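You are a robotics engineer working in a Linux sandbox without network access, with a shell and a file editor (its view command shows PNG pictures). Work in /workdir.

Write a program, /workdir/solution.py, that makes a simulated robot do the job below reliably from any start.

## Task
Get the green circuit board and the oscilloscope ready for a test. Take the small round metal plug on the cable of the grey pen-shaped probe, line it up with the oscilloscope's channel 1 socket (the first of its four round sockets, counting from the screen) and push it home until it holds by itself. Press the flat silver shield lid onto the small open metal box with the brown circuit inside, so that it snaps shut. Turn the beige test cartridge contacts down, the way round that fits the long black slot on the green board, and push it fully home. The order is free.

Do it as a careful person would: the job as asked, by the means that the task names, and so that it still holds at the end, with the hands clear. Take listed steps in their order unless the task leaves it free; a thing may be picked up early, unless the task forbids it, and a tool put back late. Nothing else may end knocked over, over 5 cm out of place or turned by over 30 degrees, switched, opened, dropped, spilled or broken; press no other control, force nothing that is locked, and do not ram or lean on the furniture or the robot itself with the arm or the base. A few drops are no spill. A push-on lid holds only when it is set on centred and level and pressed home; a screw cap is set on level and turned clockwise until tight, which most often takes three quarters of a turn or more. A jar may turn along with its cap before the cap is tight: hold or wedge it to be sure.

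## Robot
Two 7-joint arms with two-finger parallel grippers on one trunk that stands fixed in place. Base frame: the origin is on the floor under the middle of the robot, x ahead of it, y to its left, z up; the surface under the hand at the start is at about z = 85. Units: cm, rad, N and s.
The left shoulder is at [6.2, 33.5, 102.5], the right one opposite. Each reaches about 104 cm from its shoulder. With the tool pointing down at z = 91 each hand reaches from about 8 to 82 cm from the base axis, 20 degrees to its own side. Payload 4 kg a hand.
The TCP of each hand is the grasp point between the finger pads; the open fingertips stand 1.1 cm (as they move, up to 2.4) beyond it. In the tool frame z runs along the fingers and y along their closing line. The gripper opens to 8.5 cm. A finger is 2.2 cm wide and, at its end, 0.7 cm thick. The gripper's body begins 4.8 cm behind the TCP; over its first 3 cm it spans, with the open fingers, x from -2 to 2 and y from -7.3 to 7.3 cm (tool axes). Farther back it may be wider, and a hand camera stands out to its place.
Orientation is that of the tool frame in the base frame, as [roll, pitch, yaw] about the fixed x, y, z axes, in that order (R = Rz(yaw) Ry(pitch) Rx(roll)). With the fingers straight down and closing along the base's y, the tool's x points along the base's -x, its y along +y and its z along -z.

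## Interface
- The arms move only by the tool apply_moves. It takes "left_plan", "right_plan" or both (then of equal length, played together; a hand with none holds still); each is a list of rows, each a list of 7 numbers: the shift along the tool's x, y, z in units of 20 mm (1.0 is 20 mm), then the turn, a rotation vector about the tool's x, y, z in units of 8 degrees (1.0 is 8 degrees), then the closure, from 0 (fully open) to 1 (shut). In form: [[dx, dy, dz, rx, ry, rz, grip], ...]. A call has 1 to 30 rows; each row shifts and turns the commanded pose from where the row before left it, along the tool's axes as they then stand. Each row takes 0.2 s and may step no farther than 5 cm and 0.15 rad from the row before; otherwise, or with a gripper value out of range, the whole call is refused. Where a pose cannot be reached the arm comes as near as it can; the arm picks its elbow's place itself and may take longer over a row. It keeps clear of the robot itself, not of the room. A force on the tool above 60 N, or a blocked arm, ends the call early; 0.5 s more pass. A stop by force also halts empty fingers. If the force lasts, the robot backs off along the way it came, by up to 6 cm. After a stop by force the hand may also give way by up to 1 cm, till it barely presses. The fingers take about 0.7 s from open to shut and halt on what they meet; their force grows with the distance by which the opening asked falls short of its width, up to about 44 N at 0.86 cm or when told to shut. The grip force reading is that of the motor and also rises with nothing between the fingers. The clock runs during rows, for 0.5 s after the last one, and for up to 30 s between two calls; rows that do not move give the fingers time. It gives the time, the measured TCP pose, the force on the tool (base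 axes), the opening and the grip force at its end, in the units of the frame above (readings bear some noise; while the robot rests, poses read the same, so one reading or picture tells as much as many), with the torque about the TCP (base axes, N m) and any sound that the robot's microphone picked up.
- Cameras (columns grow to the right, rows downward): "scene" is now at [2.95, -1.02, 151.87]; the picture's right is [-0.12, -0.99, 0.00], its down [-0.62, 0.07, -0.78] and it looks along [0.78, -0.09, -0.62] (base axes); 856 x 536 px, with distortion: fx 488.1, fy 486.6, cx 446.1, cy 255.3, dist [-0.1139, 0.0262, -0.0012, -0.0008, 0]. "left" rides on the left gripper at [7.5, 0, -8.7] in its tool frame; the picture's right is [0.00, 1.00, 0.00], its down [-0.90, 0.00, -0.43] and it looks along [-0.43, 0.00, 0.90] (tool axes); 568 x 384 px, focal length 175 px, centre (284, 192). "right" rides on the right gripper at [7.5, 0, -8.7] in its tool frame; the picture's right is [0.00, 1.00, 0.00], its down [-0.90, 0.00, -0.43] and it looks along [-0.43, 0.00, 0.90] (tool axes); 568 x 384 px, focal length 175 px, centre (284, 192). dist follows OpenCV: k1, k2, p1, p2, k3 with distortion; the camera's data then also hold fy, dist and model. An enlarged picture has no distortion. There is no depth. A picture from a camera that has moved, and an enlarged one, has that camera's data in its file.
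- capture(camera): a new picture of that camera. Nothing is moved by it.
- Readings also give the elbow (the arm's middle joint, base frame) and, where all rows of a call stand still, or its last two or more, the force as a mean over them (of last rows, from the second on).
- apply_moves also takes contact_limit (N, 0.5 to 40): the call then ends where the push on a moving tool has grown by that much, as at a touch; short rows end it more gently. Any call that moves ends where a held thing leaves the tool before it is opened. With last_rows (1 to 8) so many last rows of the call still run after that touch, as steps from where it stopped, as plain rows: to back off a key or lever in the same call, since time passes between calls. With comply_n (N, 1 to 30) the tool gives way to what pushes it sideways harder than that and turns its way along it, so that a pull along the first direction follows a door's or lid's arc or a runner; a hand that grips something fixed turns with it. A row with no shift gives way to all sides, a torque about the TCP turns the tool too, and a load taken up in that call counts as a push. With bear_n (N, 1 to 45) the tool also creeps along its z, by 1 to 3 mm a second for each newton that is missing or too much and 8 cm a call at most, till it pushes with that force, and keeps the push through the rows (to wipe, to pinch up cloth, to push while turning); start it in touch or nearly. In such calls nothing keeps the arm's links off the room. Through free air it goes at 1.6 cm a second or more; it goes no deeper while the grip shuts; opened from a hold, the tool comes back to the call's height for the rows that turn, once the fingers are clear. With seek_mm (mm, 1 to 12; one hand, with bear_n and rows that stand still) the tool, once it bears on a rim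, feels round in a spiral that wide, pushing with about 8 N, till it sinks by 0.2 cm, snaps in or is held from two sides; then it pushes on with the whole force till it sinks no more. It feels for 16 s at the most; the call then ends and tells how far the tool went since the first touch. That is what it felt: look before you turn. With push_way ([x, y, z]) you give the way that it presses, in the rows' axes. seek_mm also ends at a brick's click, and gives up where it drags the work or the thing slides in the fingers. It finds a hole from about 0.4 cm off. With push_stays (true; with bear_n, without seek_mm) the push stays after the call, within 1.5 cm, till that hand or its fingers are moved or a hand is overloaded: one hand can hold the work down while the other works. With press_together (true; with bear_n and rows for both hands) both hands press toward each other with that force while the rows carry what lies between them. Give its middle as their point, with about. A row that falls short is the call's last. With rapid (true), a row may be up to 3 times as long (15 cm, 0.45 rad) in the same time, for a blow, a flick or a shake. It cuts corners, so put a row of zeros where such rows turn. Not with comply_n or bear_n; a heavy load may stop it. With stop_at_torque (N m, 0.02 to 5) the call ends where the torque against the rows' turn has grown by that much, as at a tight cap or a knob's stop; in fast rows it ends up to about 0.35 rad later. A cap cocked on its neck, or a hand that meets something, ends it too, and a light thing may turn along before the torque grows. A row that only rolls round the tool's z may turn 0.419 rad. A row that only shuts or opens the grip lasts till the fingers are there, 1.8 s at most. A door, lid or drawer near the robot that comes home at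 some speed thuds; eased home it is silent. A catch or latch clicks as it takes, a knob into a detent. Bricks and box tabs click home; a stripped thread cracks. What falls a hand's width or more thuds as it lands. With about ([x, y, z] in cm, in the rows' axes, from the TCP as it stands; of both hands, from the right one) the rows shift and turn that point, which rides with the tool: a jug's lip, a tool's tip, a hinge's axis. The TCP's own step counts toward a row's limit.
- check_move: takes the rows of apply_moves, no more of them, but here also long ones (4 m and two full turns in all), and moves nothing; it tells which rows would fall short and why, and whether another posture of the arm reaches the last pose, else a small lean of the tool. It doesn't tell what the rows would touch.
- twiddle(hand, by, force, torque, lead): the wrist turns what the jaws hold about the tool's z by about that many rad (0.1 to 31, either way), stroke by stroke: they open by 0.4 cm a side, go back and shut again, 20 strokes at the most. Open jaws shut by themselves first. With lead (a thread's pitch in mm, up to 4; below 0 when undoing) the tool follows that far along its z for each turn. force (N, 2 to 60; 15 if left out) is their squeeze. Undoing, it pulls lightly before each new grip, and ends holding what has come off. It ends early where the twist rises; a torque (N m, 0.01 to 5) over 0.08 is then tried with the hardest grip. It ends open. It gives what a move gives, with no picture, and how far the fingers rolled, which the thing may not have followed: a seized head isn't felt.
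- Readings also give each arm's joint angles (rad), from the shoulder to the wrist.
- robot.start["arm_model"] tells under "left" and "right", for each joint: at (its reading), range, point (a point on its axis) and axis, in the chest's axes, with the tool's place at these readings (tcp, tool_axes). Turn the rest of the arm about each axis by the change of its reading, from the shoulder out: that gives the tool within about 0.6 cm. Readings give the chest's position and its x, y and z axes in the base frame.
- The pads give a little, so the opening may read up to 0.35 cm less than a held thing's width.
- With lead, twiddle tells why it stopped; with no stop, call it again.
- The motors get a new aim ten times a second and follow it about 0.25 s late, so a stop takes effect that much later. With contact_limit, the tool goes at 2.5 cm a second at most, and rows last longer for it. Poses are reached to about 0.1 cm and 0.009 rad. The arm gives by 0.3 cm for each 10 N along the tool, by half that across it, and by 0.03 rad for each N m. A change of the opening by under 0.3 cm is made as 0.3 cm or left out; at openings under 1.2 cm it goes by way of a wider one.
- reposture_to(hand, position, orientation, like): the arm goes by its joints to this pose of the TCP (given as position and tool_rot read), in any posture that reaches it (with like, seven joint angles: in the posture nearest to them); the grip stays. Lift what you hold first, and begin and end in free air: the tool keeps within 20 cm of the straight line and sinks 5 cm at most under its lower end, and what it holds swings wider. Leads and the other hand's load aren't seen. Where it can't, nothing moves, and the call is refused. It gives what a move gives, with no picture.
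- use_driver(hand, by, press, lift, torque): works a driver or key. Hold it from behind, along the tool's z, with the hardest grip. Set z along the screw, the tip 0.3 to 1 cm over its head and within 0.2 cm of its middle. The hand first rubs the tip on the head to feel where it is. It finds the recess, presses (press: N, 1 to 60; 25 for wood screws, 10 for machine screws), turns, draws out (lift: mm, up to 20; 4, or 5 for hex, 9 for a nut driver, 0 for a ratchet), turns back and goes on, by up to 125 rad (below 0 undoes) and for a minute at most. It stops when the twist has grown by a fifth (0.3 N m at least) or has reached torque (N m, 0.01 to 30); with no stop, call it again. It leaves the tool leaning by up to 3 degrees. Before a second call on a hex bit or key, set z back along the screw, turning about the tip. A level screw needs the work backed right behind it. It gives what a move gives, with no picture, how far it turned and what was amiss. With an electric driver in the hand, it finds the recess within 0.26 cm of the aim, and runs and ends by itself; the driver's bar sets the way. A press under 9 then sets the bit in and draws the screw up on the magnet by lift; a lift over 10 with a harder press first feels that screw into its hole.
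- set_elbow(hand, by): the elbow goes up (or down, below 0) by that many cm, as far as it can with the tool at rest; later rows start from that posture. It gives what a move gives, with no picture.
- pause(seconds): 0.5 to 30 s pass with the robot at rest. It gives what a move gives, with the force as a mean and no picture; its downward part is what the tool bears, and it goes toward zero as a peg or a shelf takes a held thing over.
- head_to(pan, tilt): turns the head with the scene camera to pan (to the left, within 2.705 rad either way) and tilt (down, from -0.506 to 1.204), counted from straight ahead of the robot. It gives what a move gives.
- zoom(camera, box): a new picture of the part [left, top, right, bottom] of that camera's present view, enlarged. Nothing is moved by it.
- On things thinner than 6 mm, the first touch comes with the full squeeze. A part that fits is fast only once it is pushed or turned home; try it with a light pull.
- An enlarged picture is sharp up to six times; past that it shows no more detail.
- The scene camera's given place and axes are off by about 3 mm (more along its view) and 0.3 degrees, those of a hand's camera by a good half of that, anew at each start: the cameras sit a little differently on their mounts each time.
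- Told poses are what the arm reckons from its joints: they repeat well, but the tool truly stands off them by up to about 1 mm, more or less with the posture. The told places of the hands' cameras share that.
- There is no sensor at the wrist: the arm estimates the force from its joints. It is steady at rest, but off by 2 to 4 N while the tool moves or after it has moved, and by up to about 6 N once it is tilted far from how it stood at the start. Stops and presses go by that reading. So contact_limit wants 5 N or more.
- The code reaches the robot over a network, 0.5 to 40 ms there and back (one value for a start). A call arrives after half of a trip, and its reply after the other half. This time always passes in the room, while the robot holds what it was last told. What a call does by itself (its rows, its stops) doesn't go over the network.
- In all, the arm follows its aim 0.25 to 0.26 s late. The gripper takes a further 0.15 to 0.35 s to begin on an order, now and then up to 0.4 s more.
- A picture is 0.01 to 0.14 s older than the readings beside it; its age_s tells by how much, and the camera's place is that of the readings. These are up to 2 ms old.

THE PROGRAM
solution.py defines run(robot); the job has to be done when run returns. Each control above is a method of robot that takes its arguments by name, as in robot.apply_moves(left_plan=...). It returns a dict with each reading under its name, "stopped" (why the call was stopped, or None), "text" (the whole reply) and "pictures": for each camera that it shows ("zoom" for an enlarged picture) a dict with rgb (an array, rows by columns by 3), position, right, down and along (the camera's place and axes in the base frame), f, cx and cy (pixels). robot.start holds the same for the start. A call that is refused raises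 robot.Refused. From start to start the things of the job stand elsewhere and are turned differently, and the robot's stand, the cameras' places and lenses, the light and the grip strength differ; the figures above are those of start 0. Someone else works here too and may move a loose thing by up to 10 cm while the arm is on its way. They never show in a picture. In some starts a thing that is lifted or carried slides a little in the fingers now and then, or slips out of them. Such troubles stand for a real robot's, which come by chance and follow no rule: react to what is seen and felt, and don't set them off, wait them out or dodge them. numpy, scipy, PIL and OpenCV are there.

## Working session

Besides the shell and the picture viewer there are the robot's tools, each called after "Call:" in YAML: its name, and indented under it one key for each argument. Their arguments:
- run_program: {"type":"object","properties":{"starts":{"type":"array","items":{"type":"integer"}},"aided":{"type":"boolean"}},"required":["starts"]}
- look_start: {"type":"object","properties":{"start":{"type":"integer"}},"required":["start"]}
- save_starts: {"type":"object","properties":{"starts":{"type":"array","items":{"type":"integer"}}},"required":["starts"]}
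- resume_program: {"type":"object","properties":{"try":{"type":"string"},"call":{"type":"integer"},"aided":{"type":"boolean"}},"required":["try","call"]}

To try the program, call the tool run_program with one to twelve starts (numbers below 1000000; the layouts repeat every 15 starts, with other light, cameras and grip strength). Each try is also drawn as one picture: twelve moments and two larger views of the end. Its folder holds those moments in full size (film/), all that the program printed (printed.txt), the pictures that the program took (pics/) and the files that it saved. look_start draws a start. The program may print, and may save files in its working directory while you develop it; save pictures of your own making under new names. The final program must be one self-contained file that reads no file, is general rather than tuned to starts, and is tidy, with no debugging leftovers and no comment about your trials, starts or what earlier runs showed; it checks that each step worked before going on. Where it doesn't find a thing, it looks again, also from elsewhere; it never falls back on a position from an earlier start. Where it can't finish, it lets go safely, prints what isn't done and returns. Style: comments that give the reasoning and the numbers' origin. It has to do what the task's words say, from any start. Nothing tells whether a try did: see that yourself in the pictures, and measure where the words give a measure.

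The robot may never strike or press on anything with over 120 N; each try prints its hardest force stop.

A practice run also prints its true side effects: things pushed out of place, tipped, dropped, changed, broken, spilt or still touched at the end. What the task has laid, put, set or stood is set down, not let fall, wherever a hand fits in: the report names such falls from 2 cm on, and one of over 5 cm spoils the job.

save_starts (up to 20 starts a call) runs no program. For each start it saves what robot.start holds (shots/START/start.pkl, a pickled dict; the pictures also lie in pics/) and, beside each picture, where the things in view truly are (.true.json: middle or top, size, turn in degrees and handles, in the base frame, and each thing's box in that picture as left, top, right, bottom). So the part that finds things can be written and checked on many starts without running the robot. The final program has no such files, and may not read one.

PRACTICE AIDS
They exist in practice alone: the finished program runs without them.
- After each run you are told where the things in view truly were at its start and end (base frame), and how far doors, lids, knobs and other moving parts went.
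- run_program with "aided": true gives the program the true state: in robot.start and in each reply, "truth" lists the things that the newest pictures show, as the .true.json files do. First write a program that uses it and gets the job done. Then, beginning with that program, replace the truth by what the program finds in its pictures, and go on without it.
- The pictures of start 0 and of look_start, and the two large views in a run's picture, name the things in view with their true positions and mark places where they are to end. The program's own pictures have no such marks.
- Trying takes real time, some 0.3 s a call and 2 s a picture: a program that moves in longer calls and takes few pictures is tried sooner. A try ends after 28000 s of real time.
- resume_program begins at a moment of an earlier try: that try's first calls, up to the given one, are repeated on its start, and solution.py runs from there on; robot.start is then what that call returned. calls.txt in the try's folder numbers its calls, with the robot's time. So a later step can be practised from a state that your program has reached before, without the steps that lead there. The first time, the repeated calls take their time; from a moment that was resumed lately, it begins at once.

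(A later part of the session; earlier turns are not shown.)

```bash
cd /workdir; sed -n 331,650p dev/p3_job.py; cat dev/dbg.py
```

```text
                self.lay_down(hand)
        pose = self.inspect(hand, part, lambda pose: grasp(pose) @ back)
        self.take(hand, part, pose, grasp(pose), gap)

    def release(self, hand, back=5):
        """Open a little wider than the part and draw back along the fingers."""
        hand.open_to(hand.width + (0.6 if hand.width > 5 else 1.6))
        hand.load, hand.aim = None, hand.pose
        hand.move(hand.aim @ shift(0, 0, -back), 1.0)

    def lay_down(self, hand):
        """Set the load down on the bare front of the bench, pointing to the middle."""
        part = hand.load
        slope = 30 if abs(hand.grip[1, 2]) > 0.5 else 0   # a finger under it needs room
        lying = turn(-slope * Y) @ turn(180 * (hand.grip[2, 2] > 0.3) * X) @ inv(hand.grip)
        rise = 3.5 if part is LID else 5   # enough to clear the box, or the board
        spot = shift(37, 32 if hand is self.left else -20, part.height + rise)
        try:
            self.go(hand, self.raised(hand, hand.aim, hand.aim[2, 3] + rise), 2.0)
            self.travel(hand, hand.first_in_reach([spot @ turn(yaw * hand.side * Z) @ lying for yaw in (-90, 90)]))
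        except Trouble:
            if hand.slipped:
                raise
        hand.move(shift(0, 0, TABLE - hand.aim[2, 3]) @ hand.aim, 0.4, contact_limit=5)
        self.lose(part, hand.pose @ hand.grip)
        self.release(hand)

    # -- pushing home ------------------------------------------------------

    def line_up(self, hand, target, way):
        """Bring the held part to 0.3 cm short of `target`.

        Several short moves one way let the aim make up for the joints' friction.
        """
        self.go(hand, shift(-1.8 * way) @ target @ inv(hand.grip), 1.5)
        self.check_grip(hand)
        for gap in (1.1, 0.6, 0.3):
            self.go(hand, shift(-gap * way) @ target @ inv(hand.grip), 0.3)

    def insert(self, hand, mouth, way, tip, home, probe):
        """Push the held part's `tip` into a mouth till it snaps, `home` cm in.

        A push of `probe` N takes it well in, unless it sits on the rim.
        """
        self.line_up(hand, mouth @ inv(tip), way)
        push = Push(hand, mouth @ inv(tip), way, home)
        push.press(probe)
        if not self.rig.snapped:
            self.check_grip(hand)
            astray = norm(np.cross(carried(hand.pose @ hand.grip, place(tip)) - place(mouth), way))
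            if push.depth < 0.3 and astray < 0.3:
                push.seek()
        for angle in (0, 2.5, -5, 7.5, -10):   # the catch only takes a part that stands straight
            if not self.rig.snapped and push.depth > 0.3:
                push.rock(tip, angle)
                push.press(30)
        push.finish()

    def let_go(self, hand):
        """Let go of a part that has snapped home, and see that it stays."""
        part, pose = hand.load, hand.pose @ hand.grip
        self.release(hand, 3)
        _, match = fit(hand.look_at(part.edges, pose, 1.3), part.edges, pose, (0.3, 0.3, 0.3, 1, 1, 1), 0.5)
        if not self.rig.snapped or match < MATCH - 0.2:
            self.lose(part, pose)
            raise Trouble(f"the {part.name} does not stay")

    # -- the lid -----------------------------------------------------------

    def lid_grasp(self, lid):
        """Square over its ends, the fingertips 1 mm above its rim.

        After a miss the sides serve by turns, for something may lie in a finger's way.
        """
        across = self.misses % 2
        above = lid @ shift(0, 0, fingertips(LID.size[across]) - 0.3)
        return min((above @ tool(yaw + 90 * across) for yaw in (90, -90)), key=self.left.strain)

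    def carry_lid(self, goal):
        """Lift the lid, turn it there and take it across, low and in one go.

        A long way leads along the bare front of the bench, where a fall would hit nothing.
        """
        hand = self.left
        turned = over(goal, *place(hand.aim)[:2])
        lifted = turned @ turn(heading((inv(turned) @ hand.aim)[:, 0]) * Z)
        rising = [shift(share * (place(lifted) - place(hand.aim))) @ hand.aim for share in (0.2, 0.6)]
        far = turned[1, 3] - goal[1, 3] > 18
        detour = [over(goal, 42, y) for y in (turned[1, 3], goal[1, 3] + 8) if far]
        self.go(hand, goal, via=[*rising, lifted, turned, *detour])

    def box_under_lid(self, box):
        """The box's pose by what shows of its rim past the held lid; None if it has gone from there.

        A fall may have nudged it. The near side alone makes up 0.63 of the edges.
        """
        view = self.left.look_at(rim_edges, box, 1.0)
        for off in (0, -0.25, 0.25):
            pose, match = fit(view, rim_edges, box @ shift(off, off, 0), RESTING)
            if match > 0.8 and (abs(place(pose) - place(box)) < (0.5, 0.5, 0.2)).all():
                self.places[BOX] = levelled(pose)
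                return self.places[BOX]
        return None

    def shut_lid(self):
        """The pads hold the lid by only 3 mm, so the box is measured before it is taken."""
        hand = self.left
        fresh = hand.load is None
        if fresh:
            if LID not in self.fallen:   # a fallen lid may hide the box
                self.inspect(hand, BOX, lambda box: shift(place(box) + (-7, 0, 7)) @ tool())
            self.pick(hand, LID, self.lid_grasp, 1.1)
        box = self.whereabouts(BOX)
        # It fits both ways round; the first brings its holes nearest to the trimmers.
        seat = hand.first_in_reach([LID_SEAT, LID_SEAT @ turn(180 * Z)], lambda seat: box @ seat @ inv(hand.grip))

        def above(box, height):
            return shift(0, 0, height) @ box @ seat @ inv(hand.grip)

        if fresh:
            self.carry_lid(above(box, 1.8))
            box = self.box_under_lid(box)
        if not fresh or box is None:
            # Drawn back 7 cm, the lid leaves the camera a free view straight down into the box.
            box = self.inspect(hand, BOX, lambda box: above(box, 1.8) @ shift(-7, 0, 0))
            self.go(hand, above(box, 1.8), 2.0)
        self.check_grip(hand)
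        self.go(hand, above(box, 0.35), 0.35)
        push = Push(hand, box @ seat, -Z, 0.3)
        hand.push_to(above(box, -0.1))
        push.press(30)
        push.finish()
        self.let_go(hand)

    # -- the cartridge -----------------------------------------------------

    def cartridge_grasp(self, cartridge):
        """By its two narrow sides, leaning back 33 degrees: for reach, and to leave its top free."""
        return face_up(cartridge) @ shift(-0.4, 0, 1.37) @ tool(0, 33)

    def hand_over(self):
        """Pass the cartridge to the right hand, over the bare front of the bench.

        That hand takes it by its faces, from the top, and leans along the slot no
        more than it has to for reach.
        """
        left, right = self.left, self.right
        seated = self.whereabouts(SLOT) @ UPRIGHT @ inv(CARD_TIP)
        grasps = [shift(1.6, 0, 0) @ axes(Y, -X) @ turn(lean * Y) for lean in sorted(range(-36, 16, 2), key=abs)]
        grasp = right.first_in_reach(grasps, lambda grasp: seated @ grasp)
        meeting = shift(40, 4, 93) @ turn(-90 * Z) @ turn(-30 * Y) @ turn(-10 * X)
        if left.grip[2, 2] > 0:   # it was lying on its face
            meeting = meeting @ turn(180 * X)
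        self.go(left, shift(0, 8, 0) @ meeting @ inv(left.grip), 3.0)
        right.open_to(3.5)
        self.travel(right, meeting @ shift(9, 0, 0) @ grasp)
        self.check_grip(left)
        self.go(left, meeting @ inv(left.grip), 2.0)
        self.go(right, meeting @ shift(5, 0, 0) @ grasp, 1.5)
        self.check_grip(left)
        cartridge = left.pose @ left.grip
        self.go(right, cartridge @ shift(4.5, 0, 0) @ grasp, 1.5)
        self.go(right, cartridge @ grasp, 0.5, contact_limit=8)
        self.seize(right, CARTRIDGE, cartridge)
        self.release(left)
        self.park(left)

    def slot_vantage(self, slot):
        """Drawn back along the slot till the camera sees all of it past the cartridge's corner."""
        hand = self.right
        above = shift(0, 0, 2.5) @ slot @ UPRIGHT @ inv(CARD_TIP)
        vantages = []
        for lean in range(0, -31, -3):
            swung = above @ inv(hand.grip) @ turn(lean * Y)
            eye = carried(inv(slot) @ swung, place(hand.camera))
            corner = carried(inv(slot) @ swung @ hand.grip, (-2.9, 3.6, 0))
            hidden = corner[1] - (eye[1] - corner[1]) * corner[2] / (eye[2] - corner[2])
            vantages.append(shift(-(hidden + 3.5) * slot[:3, 1]) @ swung)
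        return hand.first_in_reach(vantages)

    def clear_socket(self, socket):
        """If the seated cartridge bars the way to the socket, slide the board aside by it.

        The hand with the plug is 13 cm wide, and lower than the cartridge's top
        within 12 cm of the socket. The board goes well under the 5 cm that it may.
        """
        hand = self.right
        corners = carried(inv(socket) @ hand.pose @ hand.grip, [(0, y, z) for y in (-3.6, 3.6) for z in (-0.7, 0.7)])
        side = np.sign(corners[:, 1].mean())
        overlap = (7 - side * corners[corners[:, 0] > -12, 1]).max(initial=0)
        if overlap > 0:
            hand.move(shift(side * min(overlap, 3.2) * socket[:3, 1]) @ hand.aim, 0.3, contact_limit=12)

    def seat_cartridge(self):
        left, right = self.left, self.right
        socket = self.whereabouts(SOCKET)
        if right.load is None:
            if left.load is None:
                # Opened no wider than this, the fingers stay clear of the power supply beside it.
                self.pick(left, CARTRIDGE, self.cartridge_grasp, 0.65)
                self.go(left, shift(0, 0, 1) @ left.aim, 0.8)
                self.go(left, shift(-4, -2, 3) @ left.aim, 2.0)
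                self.check_grip(left)
            self.hand_over()
        slot = self.inspect(right, SLOT, self.slot_vantage)
        self.insert(right, slot @ UPRIGHT, -Z, CARD_TIP, 0.9, 22)
        self.clear_socket(socket)
        self.let_go(right)

    # -- the plug ----------------------------------------------------------

    def plug_grasp(self, plug, lean):
        """By the dark body, from behind, the fingers' lower corners just off the bench."""
        tips = shift(0.8, 0, 1.1 * np.sin(np.radians(lean)) - 0.6)
        return plug @ tips @ tool(0, lean) @ shift(0, 0, -fingertips(PLUG.size[1]))

    def hold_scope(self, socket):
        """Press on the oscilloscope's top: it slides at 11 N, and the plug needs 20."""
        hand = self.left
        top = hand.first_in_reach([socket @ shift(4.3, 6, 14.4) @ tool(-35, lean) @ shift(0, 0, -fingertips(0))
                                   for lean in range(40, 66, 2)])
        hand.open_to(0)
        self.travel(hand, shift(-8, 4, 6) @ top)
        self.go(hand, shift(0, 0, 2.5) @ top, 2.0)
        if not hand.move(shift(0, 0, -1.5) @ top, 0.4, contact_limit=6):
            raise Trouble("the left hand did not meet the oscilloscope's top")
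        way = hand.pose[:3, :3].T @ (-Z - 0.1 * socket[:3, 0])
        hand.play(hand.rest(4), bear_n=30, push_way=way.tolist(), push_stays=True)

    def connect_plug(self):
        hand = self.right
        socket = self.whereabouts(SOCKET)
        if hand.load is None:
            # The least lean that reaches the socket keeps the hand highest over the board.
            pushed = socket @ shift(2.5, 0, 0) @ inv(PLUG_TIP)
            lean = hand.first_in_reach(range(40, 66), lambda lean: self.plug_grasp(pushed, lean))
            self.pick(hand, PLUG, lambda pose: self.plug_grasp(pose, lean), 1.7)
            self.go(hand, shift(0, 0, 1) @ hand.aim, 0.8)
            self.check_grip(hand)
            # The cable has to pass in front of the soldering iron that stands between.
            self.go(hand, shift(min(56 - hand.aim[0, 3], 0), 6, 97 - hand.aim[2, 3]) @ hand.aim)
            self.go(hand, shift(55, place(socket)[1] - 26, 97) @ tool(0, lean))
            self.go(hand, shift(66, place(socket)[1] - 2, 98) @ tool(0, lean))
        socket = self.inspect(hand, SOCKET, lambda socket: socket @ shift(-5, 0, 5) @ inv(hand.grip @ PLUG_TIP))
        try:
            self.hold_scope(socket)
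            self.go(hand, socket @ shift(-3, 0, 2) @ inv(hand.grip @ PLUG_TIP), 1.5)
            socket = self.measure(hand, SOCKET, socket)
            if socket is None:
                raise Trouble("the socket is no longer in front of the plug")
            self.insert(hand, socket, socket[:3, 0], PLUG_TIP, 1.25, 11)
            self.let_go(hand)
        finally:
            self.lift_off(self.left)

    # -- the whole ---------------------------------------------------------

    def recover(self):
        """After trouble: see what the hands still hold, and get the empty ones clear."""
        for hand in (self.left, self.right):
            hand.aim = hand.pose
            if hand.load:
                hand.play(hand.rest(3))   # empty jaws need a moment to run shut
                if hand.slipped or abs(hand.reading("opening") - hand.width) > 0.35:
                    self.lose(hand.load, hand.pose @ hand.grip)
                    hand.load = None
            if hand.load is None and hand.pose[2, 3] < CLEAR:
                hand.open_to(hand.reading("opening") + 1.0)
                hand.move(hand.aim @ shift(0, 0, -5), 1.5)

    def start_afresh(self):
        for hand in (self.left, self.right):
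            if hand.load:
                self.lay_down(hand)

    def attempt(self, action):
        try:
            action()
        except Trouble as trouble:
            print(f"Trouble: {trouble}.")
            with contextlib.suppress(Trouble):
                self.recover()
            return False
        return True

    def complete(self, step):
        """Four tries with the grip that there is; then the part is laid down, for two more such rounds."""
        for _ in range(3):
            if any(self.attempt(step) for _ in range(4)):
                return True
            self.attempt(self.start_afresh)
        return False

    def get_ready(self):
        for hand in (self.left, self.right):
            self.calibrate(hand)
            self.park(hand)

    def get_clear(self):
        for hand in (self.left, self.right):
            hand.move(self.raised(hand, hand.aim), 2.0)
            hand.move(shift(-8, 0, 2) @ hand.aim)


def run(robot):
    job = Job(robot)
    job.attempt(job.get_ready)
    # The plug comes last, so that its cable never lies in the way.
    steps = {"shutting the lid": job.shut_lid, "seating the cartridge": job.seat_cartridge,
             "connecting the plug": job.connect_plug}
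    undone = [name for name, step in steps.items() if not job.complete(step)]
    job.attempt(job.get_clear)
    print("Not done: " + ", ".join(undone) + "." if undone else "All three steps are done.")

# ------------------------------------------------------------ development only
import pickle as _pk, traceback as _tb
np.set_printoptions(precision=2, suppress=True, linewidth=200)
_S = dict(n=0, rig=None, calls=0, fits=[], log=open('log.txt', 'w'))
def _six(p): return np.r_[place(p), turn_between(np.eye(4), p)]
def _p(*a, loud=False):
    t = '%5.1f' % (_S['rig'].readings['time'] if _S['rig'] else 0)
    print(t, *a, file=_S['log'], flush=True)
    if loud: _print(t, *a)
_print = print
def _say(*a): _p('#%d' % _S['calls'], *a, loud=True)
_call = Rig.call
def call(self, control, **a):
    _S['rig'] = self; _S['calls'] += 1
    r = _call(self, control, **a)
    for h in ('left', 'right'):
        q = np.degrees(r[h + '_joint angles'])
        if abs(q[2]) > abs(_S.setdefault(h, (0, np.zeros(7)))[1][2]): _S[h] = (_S['calls'], q)
    extra = [l[:150] for l in r['text'].split('\n') if any(k in l for k in ('heard', 'reach', 'short', 'seek', 'sank', 'felt', 'slid')) and not l.startswith('stopped')]
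    if r['stopped'] or extra: _p('  call', _S['calls'], 'STOP' if r['stopped'] else '', (r['stopped'] or '')[:90], extra)
    return r
Rig.call = call
_zoom = Rig.zoom
def zoom(self, *a):
    _S['calls'] += 1
    return _zoom(self, *a)
Rig.zoom = zoom
_look = Hand.look
def look(self, points, margin):
    v = _look(self, points, margin); _S['n'] += 1; v.n = _S['n']; v.tcp = self.pose; v.hand = self.name; _S['fits'] = []; _S['view'] = v
    return v
Hand.look = look
def _keep(tag, **more):
    v = _S['view']
    _pk.dump(dict(rgb=v.rgb.astype(np.uint8), f=v.f, cx=v.centre[0], cy=v.centre[1], pose=v.pose, tcp=v.tcp, hand=v.hand, fits=_S['fits'], **more), open(f'v_{v.n:02d}_{tag}.pkl', 'wb'))
_fit = fit
def fit(view, outline, guess, slack, reach=0.3, frame=None):
    p, q = _fit(view, outline, guess, slack, reach, frame); _S['fits'].append((guess, p, q)); return p, q
_search = search
def search(*a):
    r = _search(*a); _S['scores'].append(r[1]); return r
_locate = locate
def locate(views, part, centre, reach, fallen, passed=()):
    _S['scores'] = []
    p = _locate(views, part, centre, reach, fallen, passed)
    _p('locate', part.name, 'head' if len(views) > 1 else f'v{views[0].n}', None if p is None else np.r_[place(p), heading(p[:, 0]), p[2, 2]], np.array(_S['scores'][1::2]))
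    if len(views) == 1: _keep('wide_' + part.name, centre=centre)
    return p
def _wrap(cls, name):
    old = getattr(cls, name)
    def deco(f):
        setattr(cls, name, lambda self, *a, **k: f(old, self, *a, **k))
    return deco
@_wrap(Job, 'measure')
def _(old, self, hand, part, guess, *a):
    p = old(self, hand, part, guess, *a); _keep('at_' + part.name, result=p)
    _p('measure', part.name, f"v{_S['n']}", None if p is None else np.r_[place(p), heading(p[:, 0]), tilt(p)], 'match', np.array(sorted(f[2] for f in _S['fits'])[::-1])[:4])
    return p
@_wrap(Job, 'check_grip')
def _(old, self, hand):
    was = hand.grip
    try: old(self, hand)
    finally:
        _keep('held_' + hand.load.name + '_' + hand.name, old=was, grip=hand.grip)
        d = hand.grip @ inv(was); m = place(hand.grip) - place(was)
        _p('SLID' if norm(m) > .22 else 'grip', hand.name, hand.load.name, f"v{_S['n']}", m, turn_between(np.eye(4), d), 'match %.2f' % max(f[2] for f in _S['fits']), len(_S['fits']), 'open', hand.reading('opening'))
def _off(push):
    hand = push.hand; tip = {CARTRIDGE: CARD_TIP, PLUG: PLUG_TIP}.get(hand.load, np.eye(4))
    return _six(inv(push.target @ tip) @ hand.pose @ hand.grip @ tip)
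@_wrap(Push, '__init__')
def _(old, self, hand, *a):
    old(self, hand, *a); _S['push'] = self
    _p('lined up', hand.load.name, 'call', _S['calls'], _off(self), 'twist %.0f strain %.2f lean %.0f q7 %.0f' % (hand.swing_and_yaw(hand.pose)[2], hand.strain(hand.pose), norm(hand.swing_and_yaw(hand.pose)[0]), np.degrees(hand.reading('joint angles')[6])))
@_wrap(Hand, 'push_to')
def _(old, self, goal, step=.2, **o):
    r = old(self, goal, step, **o); push = _S.get('push')
    if push and push.hand is self and self.load: _p('   push d %.2f' % push.depth, _off(push), 'F', self.force - push.unloaded, 'left F', self.rig.left.force if self.load is PLUG else '')
    return r
@_wrap(Push, 'seek')
def _(old, self):
    _p('SEEK', self.hand.load.name); old(self); _p('   sought d %.2f' % self.depth, _off(self))
@_wrap(Push, 'finish')
def _(old, self):
    try: old(self)
    finally: _S['push'] = None
@_wrap(Job, 'clear_socket')
def _(old, self, socket):
    a = self.right.pose; f = self.right.force; old(self, socket); _p('board slid', place(self.right.pose) - place(a), self.right.force - f)
@_wrap(Job, 'unfold')
def _(old, self, hand):
    q = np.degrees(hand.reading('joint angles')).round(); t = self.rig.readings['time']; old(self, hand)
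    _p('unfold', hand.name, q, np.degrees(hand.reading('joint angles')).round(), '%.1f s' % (self.rig.readings['time'] - t))
@_wrap(Job, 'lay_down')
def _(old, self, hand):
    _p('LAY DOWN', hand.load.name); old(self, hand)
@_wrap(Job, 'let_go')
def _(old, self, hand):
    name = hand.load.name; n = _S['n']
    try: old(self, hand)
    finally:
        if _S['n'] > n and _S['fits']:
            _keep('done_' + name); g, p, q = max(_S['fits'], key=lambda f: f[2])
            _p('DONE', name, 'call', _S['calls'], 'by sight moved', _six(inv(g) @ p), 'match %.2f' % q, 'at', place(p))
@_wrap(Job, 'box_under_lid')
def _(old, self, box):
    p = old(self, box); _keep('rim_box', result=p); g, b, q = _S['fits'][-1]
    _p('rim', f"v{_S['n']}", 'OK' if p is not None else 'GONE', _six(inv(box) @ b), np.array([f[2] for f in _S['fits']]))
    return p
@_wrap(Job, 'calibrate')
def _(old, self, hand):
    old(self, hand); _keep('fingers_' + hand.name); _p('camera', hand.name, place(hand.camera) - place(HAND_CAMERA), 'match %.2f' % _S['fits'][-1][2])
@_wrap(Job, 'seize')
def _(old, self, hand, part, pose, *a):
    try: old(self, hand, part, pose, *a)
    finally: _p('seize', part.name, 'call', _S['calls'], 'opening', hand.reading('opening'), 'grip', hand.reading('grip_force'), 'F', hand.force, 'tcp z %.2f' % hand.pose[2, 3], 'in tool', place(inv(hand.pose) @ pose))
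def print(*a, **k):
    if 'file' in k: _print(*a, **k)
    else: _say(*[str(x)[:130] for x in a])
_run = run
def run(robot):
    try: _run(robot)
    except Exception: _print(_tb.format_exc()); _p(_tb.format_exc())
    for h in ('left', 'right'): _p('most turned shoulder', h, _S[h][0], _S[h][1].round())
```

```bash
cd /workdir; ls runs/030_start97 | head -80; cat runs/030_start97/log.txt | cut -c1-220 | tail -80
```

```text
calls.txt
film
film.png
log.txt
pics
printed.txt
solution.py
v_01_fingers_left.pkl
v_02_fingers_right.pkl
v_03_wide_box.pkl
v_04_at_box.pkl
v_05_wide_lid.pkl
v_06_at_lid.pkl
v_07_at_lid.pkl
v_08_rim_box.pkl
v_09_held_lid_left.pkl
v_10_done_lid.pkl
v_11_wide_cartridge.pkl
v_12_at_cartridge.pkl
v_13_at_cartridge.pkl
v_14_held_cartridge_left.pkl
v_15_held_cartridge_left.pkl
v_16_held_cartridge_left.pkl
v_17_wide_slot.pkl
v_18_at_slot.pkl
v_19_held_cartridge_right.pkl
v_20_done_cartridge.pkl
v_21_wide_plug.pkl
v_22_at_plug.pkl
v_23_at_plug.pkl
v_24_held_plug_right.pkl
v_25_wide_socket.pkl
v_26_at_socket.pkl
v_27_at_socket.pkl
v_28_held_plug_right.pkl
v_29_held_plug_right.pkl
v_30_wide_socket.pkl
v_31_at_socket.pkl
v_32_at_socket.pkl
v_33_held_plug_right.pkl
v_34_held_plug_right.pkl
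v_35_done_plug.pkl
 60.6    push d 0.25 [-0.02 -0.02 -0.25 -0.11  0.05 -0.07] F [-3.3  2.  10.6] left F 
 61.7    push d 0.25 [-0.02 -0.02 -0.25  0.    0.05 -0.07] F [-0.6  1.9  2.7] left F 
 64.3 DONE lid call 47 by sight moved [ 0.   -0.01 -0.    0.08 -0.05  0.02] match 1.00 at [51.22 36.9  87.61]
 64.3 locate socket head [90.4   6.   88.25  0.    1.  ] [0.88]
 67.5 locate cartridge head [88.  49.4 85.9  0.   1. ] [0.82]
 74.0 locate cartridge v11 [87.8 49.  85.9  0.   1. ] [0.95]
 74.0 measure cartridge v12 [87.82 49.04 85.98  0.04  0.  ] match [0.93]
 76.4 measure cartridge v13 [87.79 49.   85.9   0.02  0.  ] match [1.]
 82.0   call 59 STOP stopped in row 10 (left hand): the force on the tool changed by as much as was asked; the  []
 84.9 seize cartridge call 61 opening 7.22 grip 37.3 F [ 0.2  0.6 -1.9] tcp z 87.24 in tool [-0.36  0.01  1.37]
 87.4 grip left cartridge v14 [ 0.06 -0.    0.01] [0.04 0.39 0.01] match 0.91 4 open 7.22
 87.4 locate slot head [60.3   5.   87.17  0.    1.  ] [0.82]
 98.2 unfold right [ -6. -11.  34.  96.   4.  83.  10.] [ 0. 20.  1. 72. -0. 88.  1.] 2.4 s
102.1 grip left cartridge v15 [-0.   -0.    0.01] [-0.02 -0.04 -0.02] match 0.86 4 open 7.22
105.8 grip left cartridge v16 [-0.01 -0.    0.01] [-0.01 -0.16 -0.03] match 0.90 4 open 7.22
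111.3 seize cartridge call 76 opening 1.41 grip 36.6 F [-0.4  1.2 -0.4] tcp z 93.88 in tool [0.01 0.1  1.63]
125.4 locate slot v17 [60.1   4.8  87.17  0.    1.  ] [0.9]
125.4 measure slot v18 [60.18  4.72 87.26 -1.08  0.  ] match [1.]
127.3 SLID right cartridge v19 [-0.25 -0.02  0.6 ] [ 0.03  0.84 -0.01] match 0.86 4 open 1.41
130.9 lined up cartridge call 89 [ 0.37 -0.02  0.01 -0.34  0.13  0.13] twist 53 strain 0.89 lean 1 q7 53
132.2    push d 0.08 [-0.08 -0.04 -0.01 -0.34  0.13  0.13] F [ 0.4  0.1 -0.2] left F 
133.5    push d 0.25 [-0.25 -0.    0.02 -0.34  0.13  0.02] F [-0.2 -0.2  2.9] left F 
134.8    push d 0.39 [-0.39  0.01  0.01 -0.34  0.    0.02] F [-1.3 -1.4  6.4] left F 
136.2    push d 0.44 [-0.44  0.02  0.02 -0.34  0.06 -0.1 ] F [-2.5 -2.3 10.2] left F 
137.5    push d 0.58 [-0.58  0.03 -0.02 -0.34 -0.06 -0.1 ] F [-3.2 -2.9 14.1] left F 
138.6    push d 0.64 [-0.64  0.03 -0.01 -0.34 -0.17 -0.1 ] F [-3.7 -3.5 17.4] left F 
139.7   call 96   ['heard: snap']
139.7    push d 1.09 [-1.09  0.06 -0.02 -0.34 -0.06 -0.1 ] F [-3.1 -2.9 14.7] left F 
140.8    push d 1.08 [-1.08  0.06 -0.03 -0.34 -0.06 -0.1 ] F [-2.2 -2.1  8.6] left F 
141.7    push d 1.08 [-1.08  0.06 -0.02 -0.34 -0.06 -0.1 ] F [-0.2  0.   4.3] left F 
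141.7 board slid [0. 0. 0.] [0. 0. 0.]
144.8 DONE cartridge call 101 by sight moved [ 0.02 -0.02 -0.02  0.52 -0.06  0.09] match 0.90 at [60.22  4.75 90.7 ]
146.0 locate plug head [ 70.9  -53.9   85.73   2.     1.  ] [0.96]
157.0 locate plug v21 [ 70.5  -54.1   85.73   2.     1.  ] [0.97]
157.0 measure plug v22 [ 70.49 -54.06  85.77  -0.22   0.  ] match [0.97]
159.9 measure plug v23 [ 70.53 -54.05  85.85  -0.27   0.  ] match [1.]
164.8   call 113 STOP stopped in row 7 (right hand): the force on the tool changed by as much as was asked; the  []
166.8 seize plug call 115 opening 1.48 grip 36.6 F [-0.3  0.1 -0.1] tcp z 87.56 in tool [-0.66 -0.05  1.92]
167.9 grip right plug v24 [-0.04 -0.    0.02] [ 0.07 -0.15 -0.06] match 0.91 4 open 1.48
178.8 locate socket v25 [90.    5.8  88.25  0.    1.  ] [0.76]
178.8 measure socket v26 [89.91  5.82 88.28 -0.34  0.  ] match [0.99]
184.5 unfold left [-58.  -7.  -8.  95.  -5.  83.  20.] [-1. 20. -1. 72.  0. 88.  1.] 3.2 s
191.9   call 129 STOP stopped in row 9 (left hand): the force on the tool changed by as much as was asked; the c []
195.3 measure socket v27 [89.91  5.85 88.32 -0.15  0.  ] match [0.98]
196.5 grip right plug v28 [-0.04 -0.02 -0.05] [-0.12  1.72  0.1 ] match 0.85 4 open 1.48
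200.2 lined up plug call 137 [-0.3   0.08  0.08  0.03 -0.3  -0.17] twist -27 strain 0.82 lean 50 q7 122
201.3    push d -0.16 [-0.16  0.1   0.04 -0.05  0.1  -0.04] F [-7.4 -2.3  1.1] left F [ 1.9  0.7 27.1]
202.2    push d -0.16 [-0.16  0.13  0.03 -0.05  0.21  0.13] F [-10.3  -2.6   2. ] left F [ 1.8  0.6 27. ]
202.2 SLID right plug v29 [-0.14  0.02  0.27] [ 0.1   7.21 -0.11] match 0.85 71 open 1.48
202.2 SEEK plug
208.4    push d -0.05 [-0.07  0.11  0.1   0.08 -7.17  0.53] F [-2.1  0.7 -1.1] left F [ 1.   0.8 27.3]
225.5    sought d 0.22 [ 0.2  -0.03  0.35 -0.55 -6.78  0.8 ]
226.4    push d -0.01 [-0.04 -0.51  0.64 -0.21 -7.    0.18] F [-0.4 -1.7 -2.7] left F [ 1.6  0.2 27.3]
227.3    push d -0.51 [-0.53 -0.44  0.54 -0.2  -7.12  0.29] F [ 1.3 -2.  -2.3] left F [ 1.6  0.3 27.3]
228.2    push d -0.99 [-1.01 -0.39  0.59 -0.12 -7.12  0.32] F [ 0.6 -0.6 -3.5] left F [ 1.8  0.2 27.5]
229.2    push d -1.50 [-1.52 -0.36  0.6  -0.16 -7.12  0.33] F [ 0.5 -0.5 -3.7] left F [ 1.4  0.4 27.2]
233.7 #149 Trouble: the plug did not snap home.
236.8 locate socket v30 [90.01  5.85 88.25  0.    1.  ] [0.68]
236.8 measure socket v31 [89.94  5.83 88.44 -0.08  0.  ] match [0.95]
244.2   call 157 STOP stopped in row 11 (left hand): the force on the tool changed by as much as was asked; the  []
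247.6 measure socket v32 [89.95  5.83 88.31 -0.03  0.  ] match [0.91]
248.9 grip right plug v33 [-0.11 -0.01  0.13] [ 0.05 -2.77 -0.05] match 1.00 4 open 1.48
253.0 lined up plug call 165 [-0.33  0.03  0.    0.02  0.47  0.21] twist -26 strain 0.90 lean 45 q7 128
254.2    push d -0.05 [-0.05  0.11 -0.05  0.07  0.58  0.26] F [-2.6 -0.2  0.1] left F [ 2.   0.2 27.4]
255.3    push d -0.05 [-0.05  0.11 -0.06 -0.06  0.7   0.01] F [-12.1  -3.    1.4] left F [ 2.7  0.1 27.2]
255.3 grip right plug v34 [ 0.04  0.   -0.07] [-0.04 -1.5   0.04] match 1.00 4 open 1.48
255.3 SEEK plug
256.6    push d -0.03 [-0.04  0.    0.05  0.07  1.57  0.09] F [-0.2 -0.1 -0.8] left F [ 2.   0.1 27.7]
271.1   call 170 STOP stopped in row 2 (right hand): it sank and bears again, or is held from two sides; the com []
271.1    sought d 0.77 [ 0.77 -0.    0.07 -1.89  2.91  0.4 ]
272.0    push d 0.77 [ 0.77 -0.    0.07 -1.89  2.91  0.4 ] F [-1.4  0.4 -0.8] left F [ 2.3  0.1 27.5]
273.1    push d 0.78 [ 0.77 -0.01  0.07 -2.11  3.36  0.2 ] F [-9.5 -1.7  1. ] left F [ 2.8  0.2 27.4]
274.2    push d 0.96 [ 0.95 -0.01  0.07 -2.11  3.54  0.09] F [-14.   -3.    2.8] left F [ 4.4  0.7 27.4]
275.3   call 174   ['heard: snap']
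275.3    push d 1.39 [ 1.39 -0.03  0.03 -2.11  3.42  0.2 ] F [-12.8  -2.2   3. ] left F [ 4.2 -0.6 26.2]
276.4    push d 1.39 [ 1.39 -0.02  0.03 -1.93  2.97  0.36] F [-1.7  0.7  0.6] left F [ 3.2 -0.4 26.6]
279.1 DONE plug call 178 by sight moved [-0.2   0.    0.1   0.13  1.31  0.04] match 0.97 at [88.17  5.8  88.61]
289.9 #185 All three steps are done.
289.9 most turned shoulder left 71 [-28.  45. -41. 117. -54.  46. 129.]
289.9 most turned shoulder right 119 [  74.   23.   60.  133. -175.   13.  150.]
```

View /workdir/runs/030_start97/film.png

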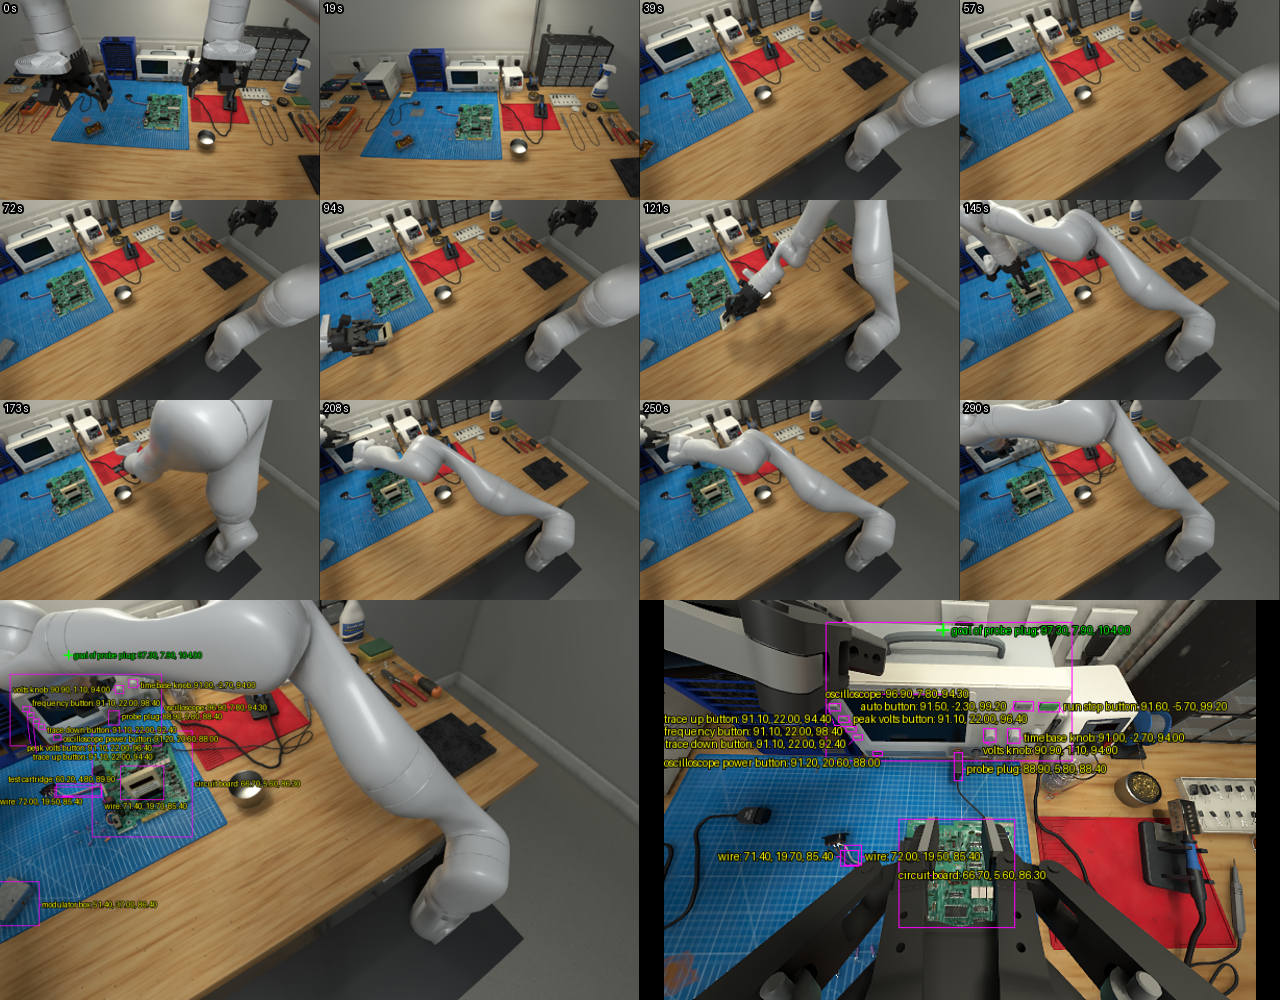

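```bash
cd /workdir; ls runs/030_start97/film
```

```text
00_0s.png
01_19s.png
02_39s.png
03_57s.png
04_72s.png
05_94s.png
06_121s.png
07_145s.png
08_173s.png
09_208s.png
10_250s.png
11_290s.png
```

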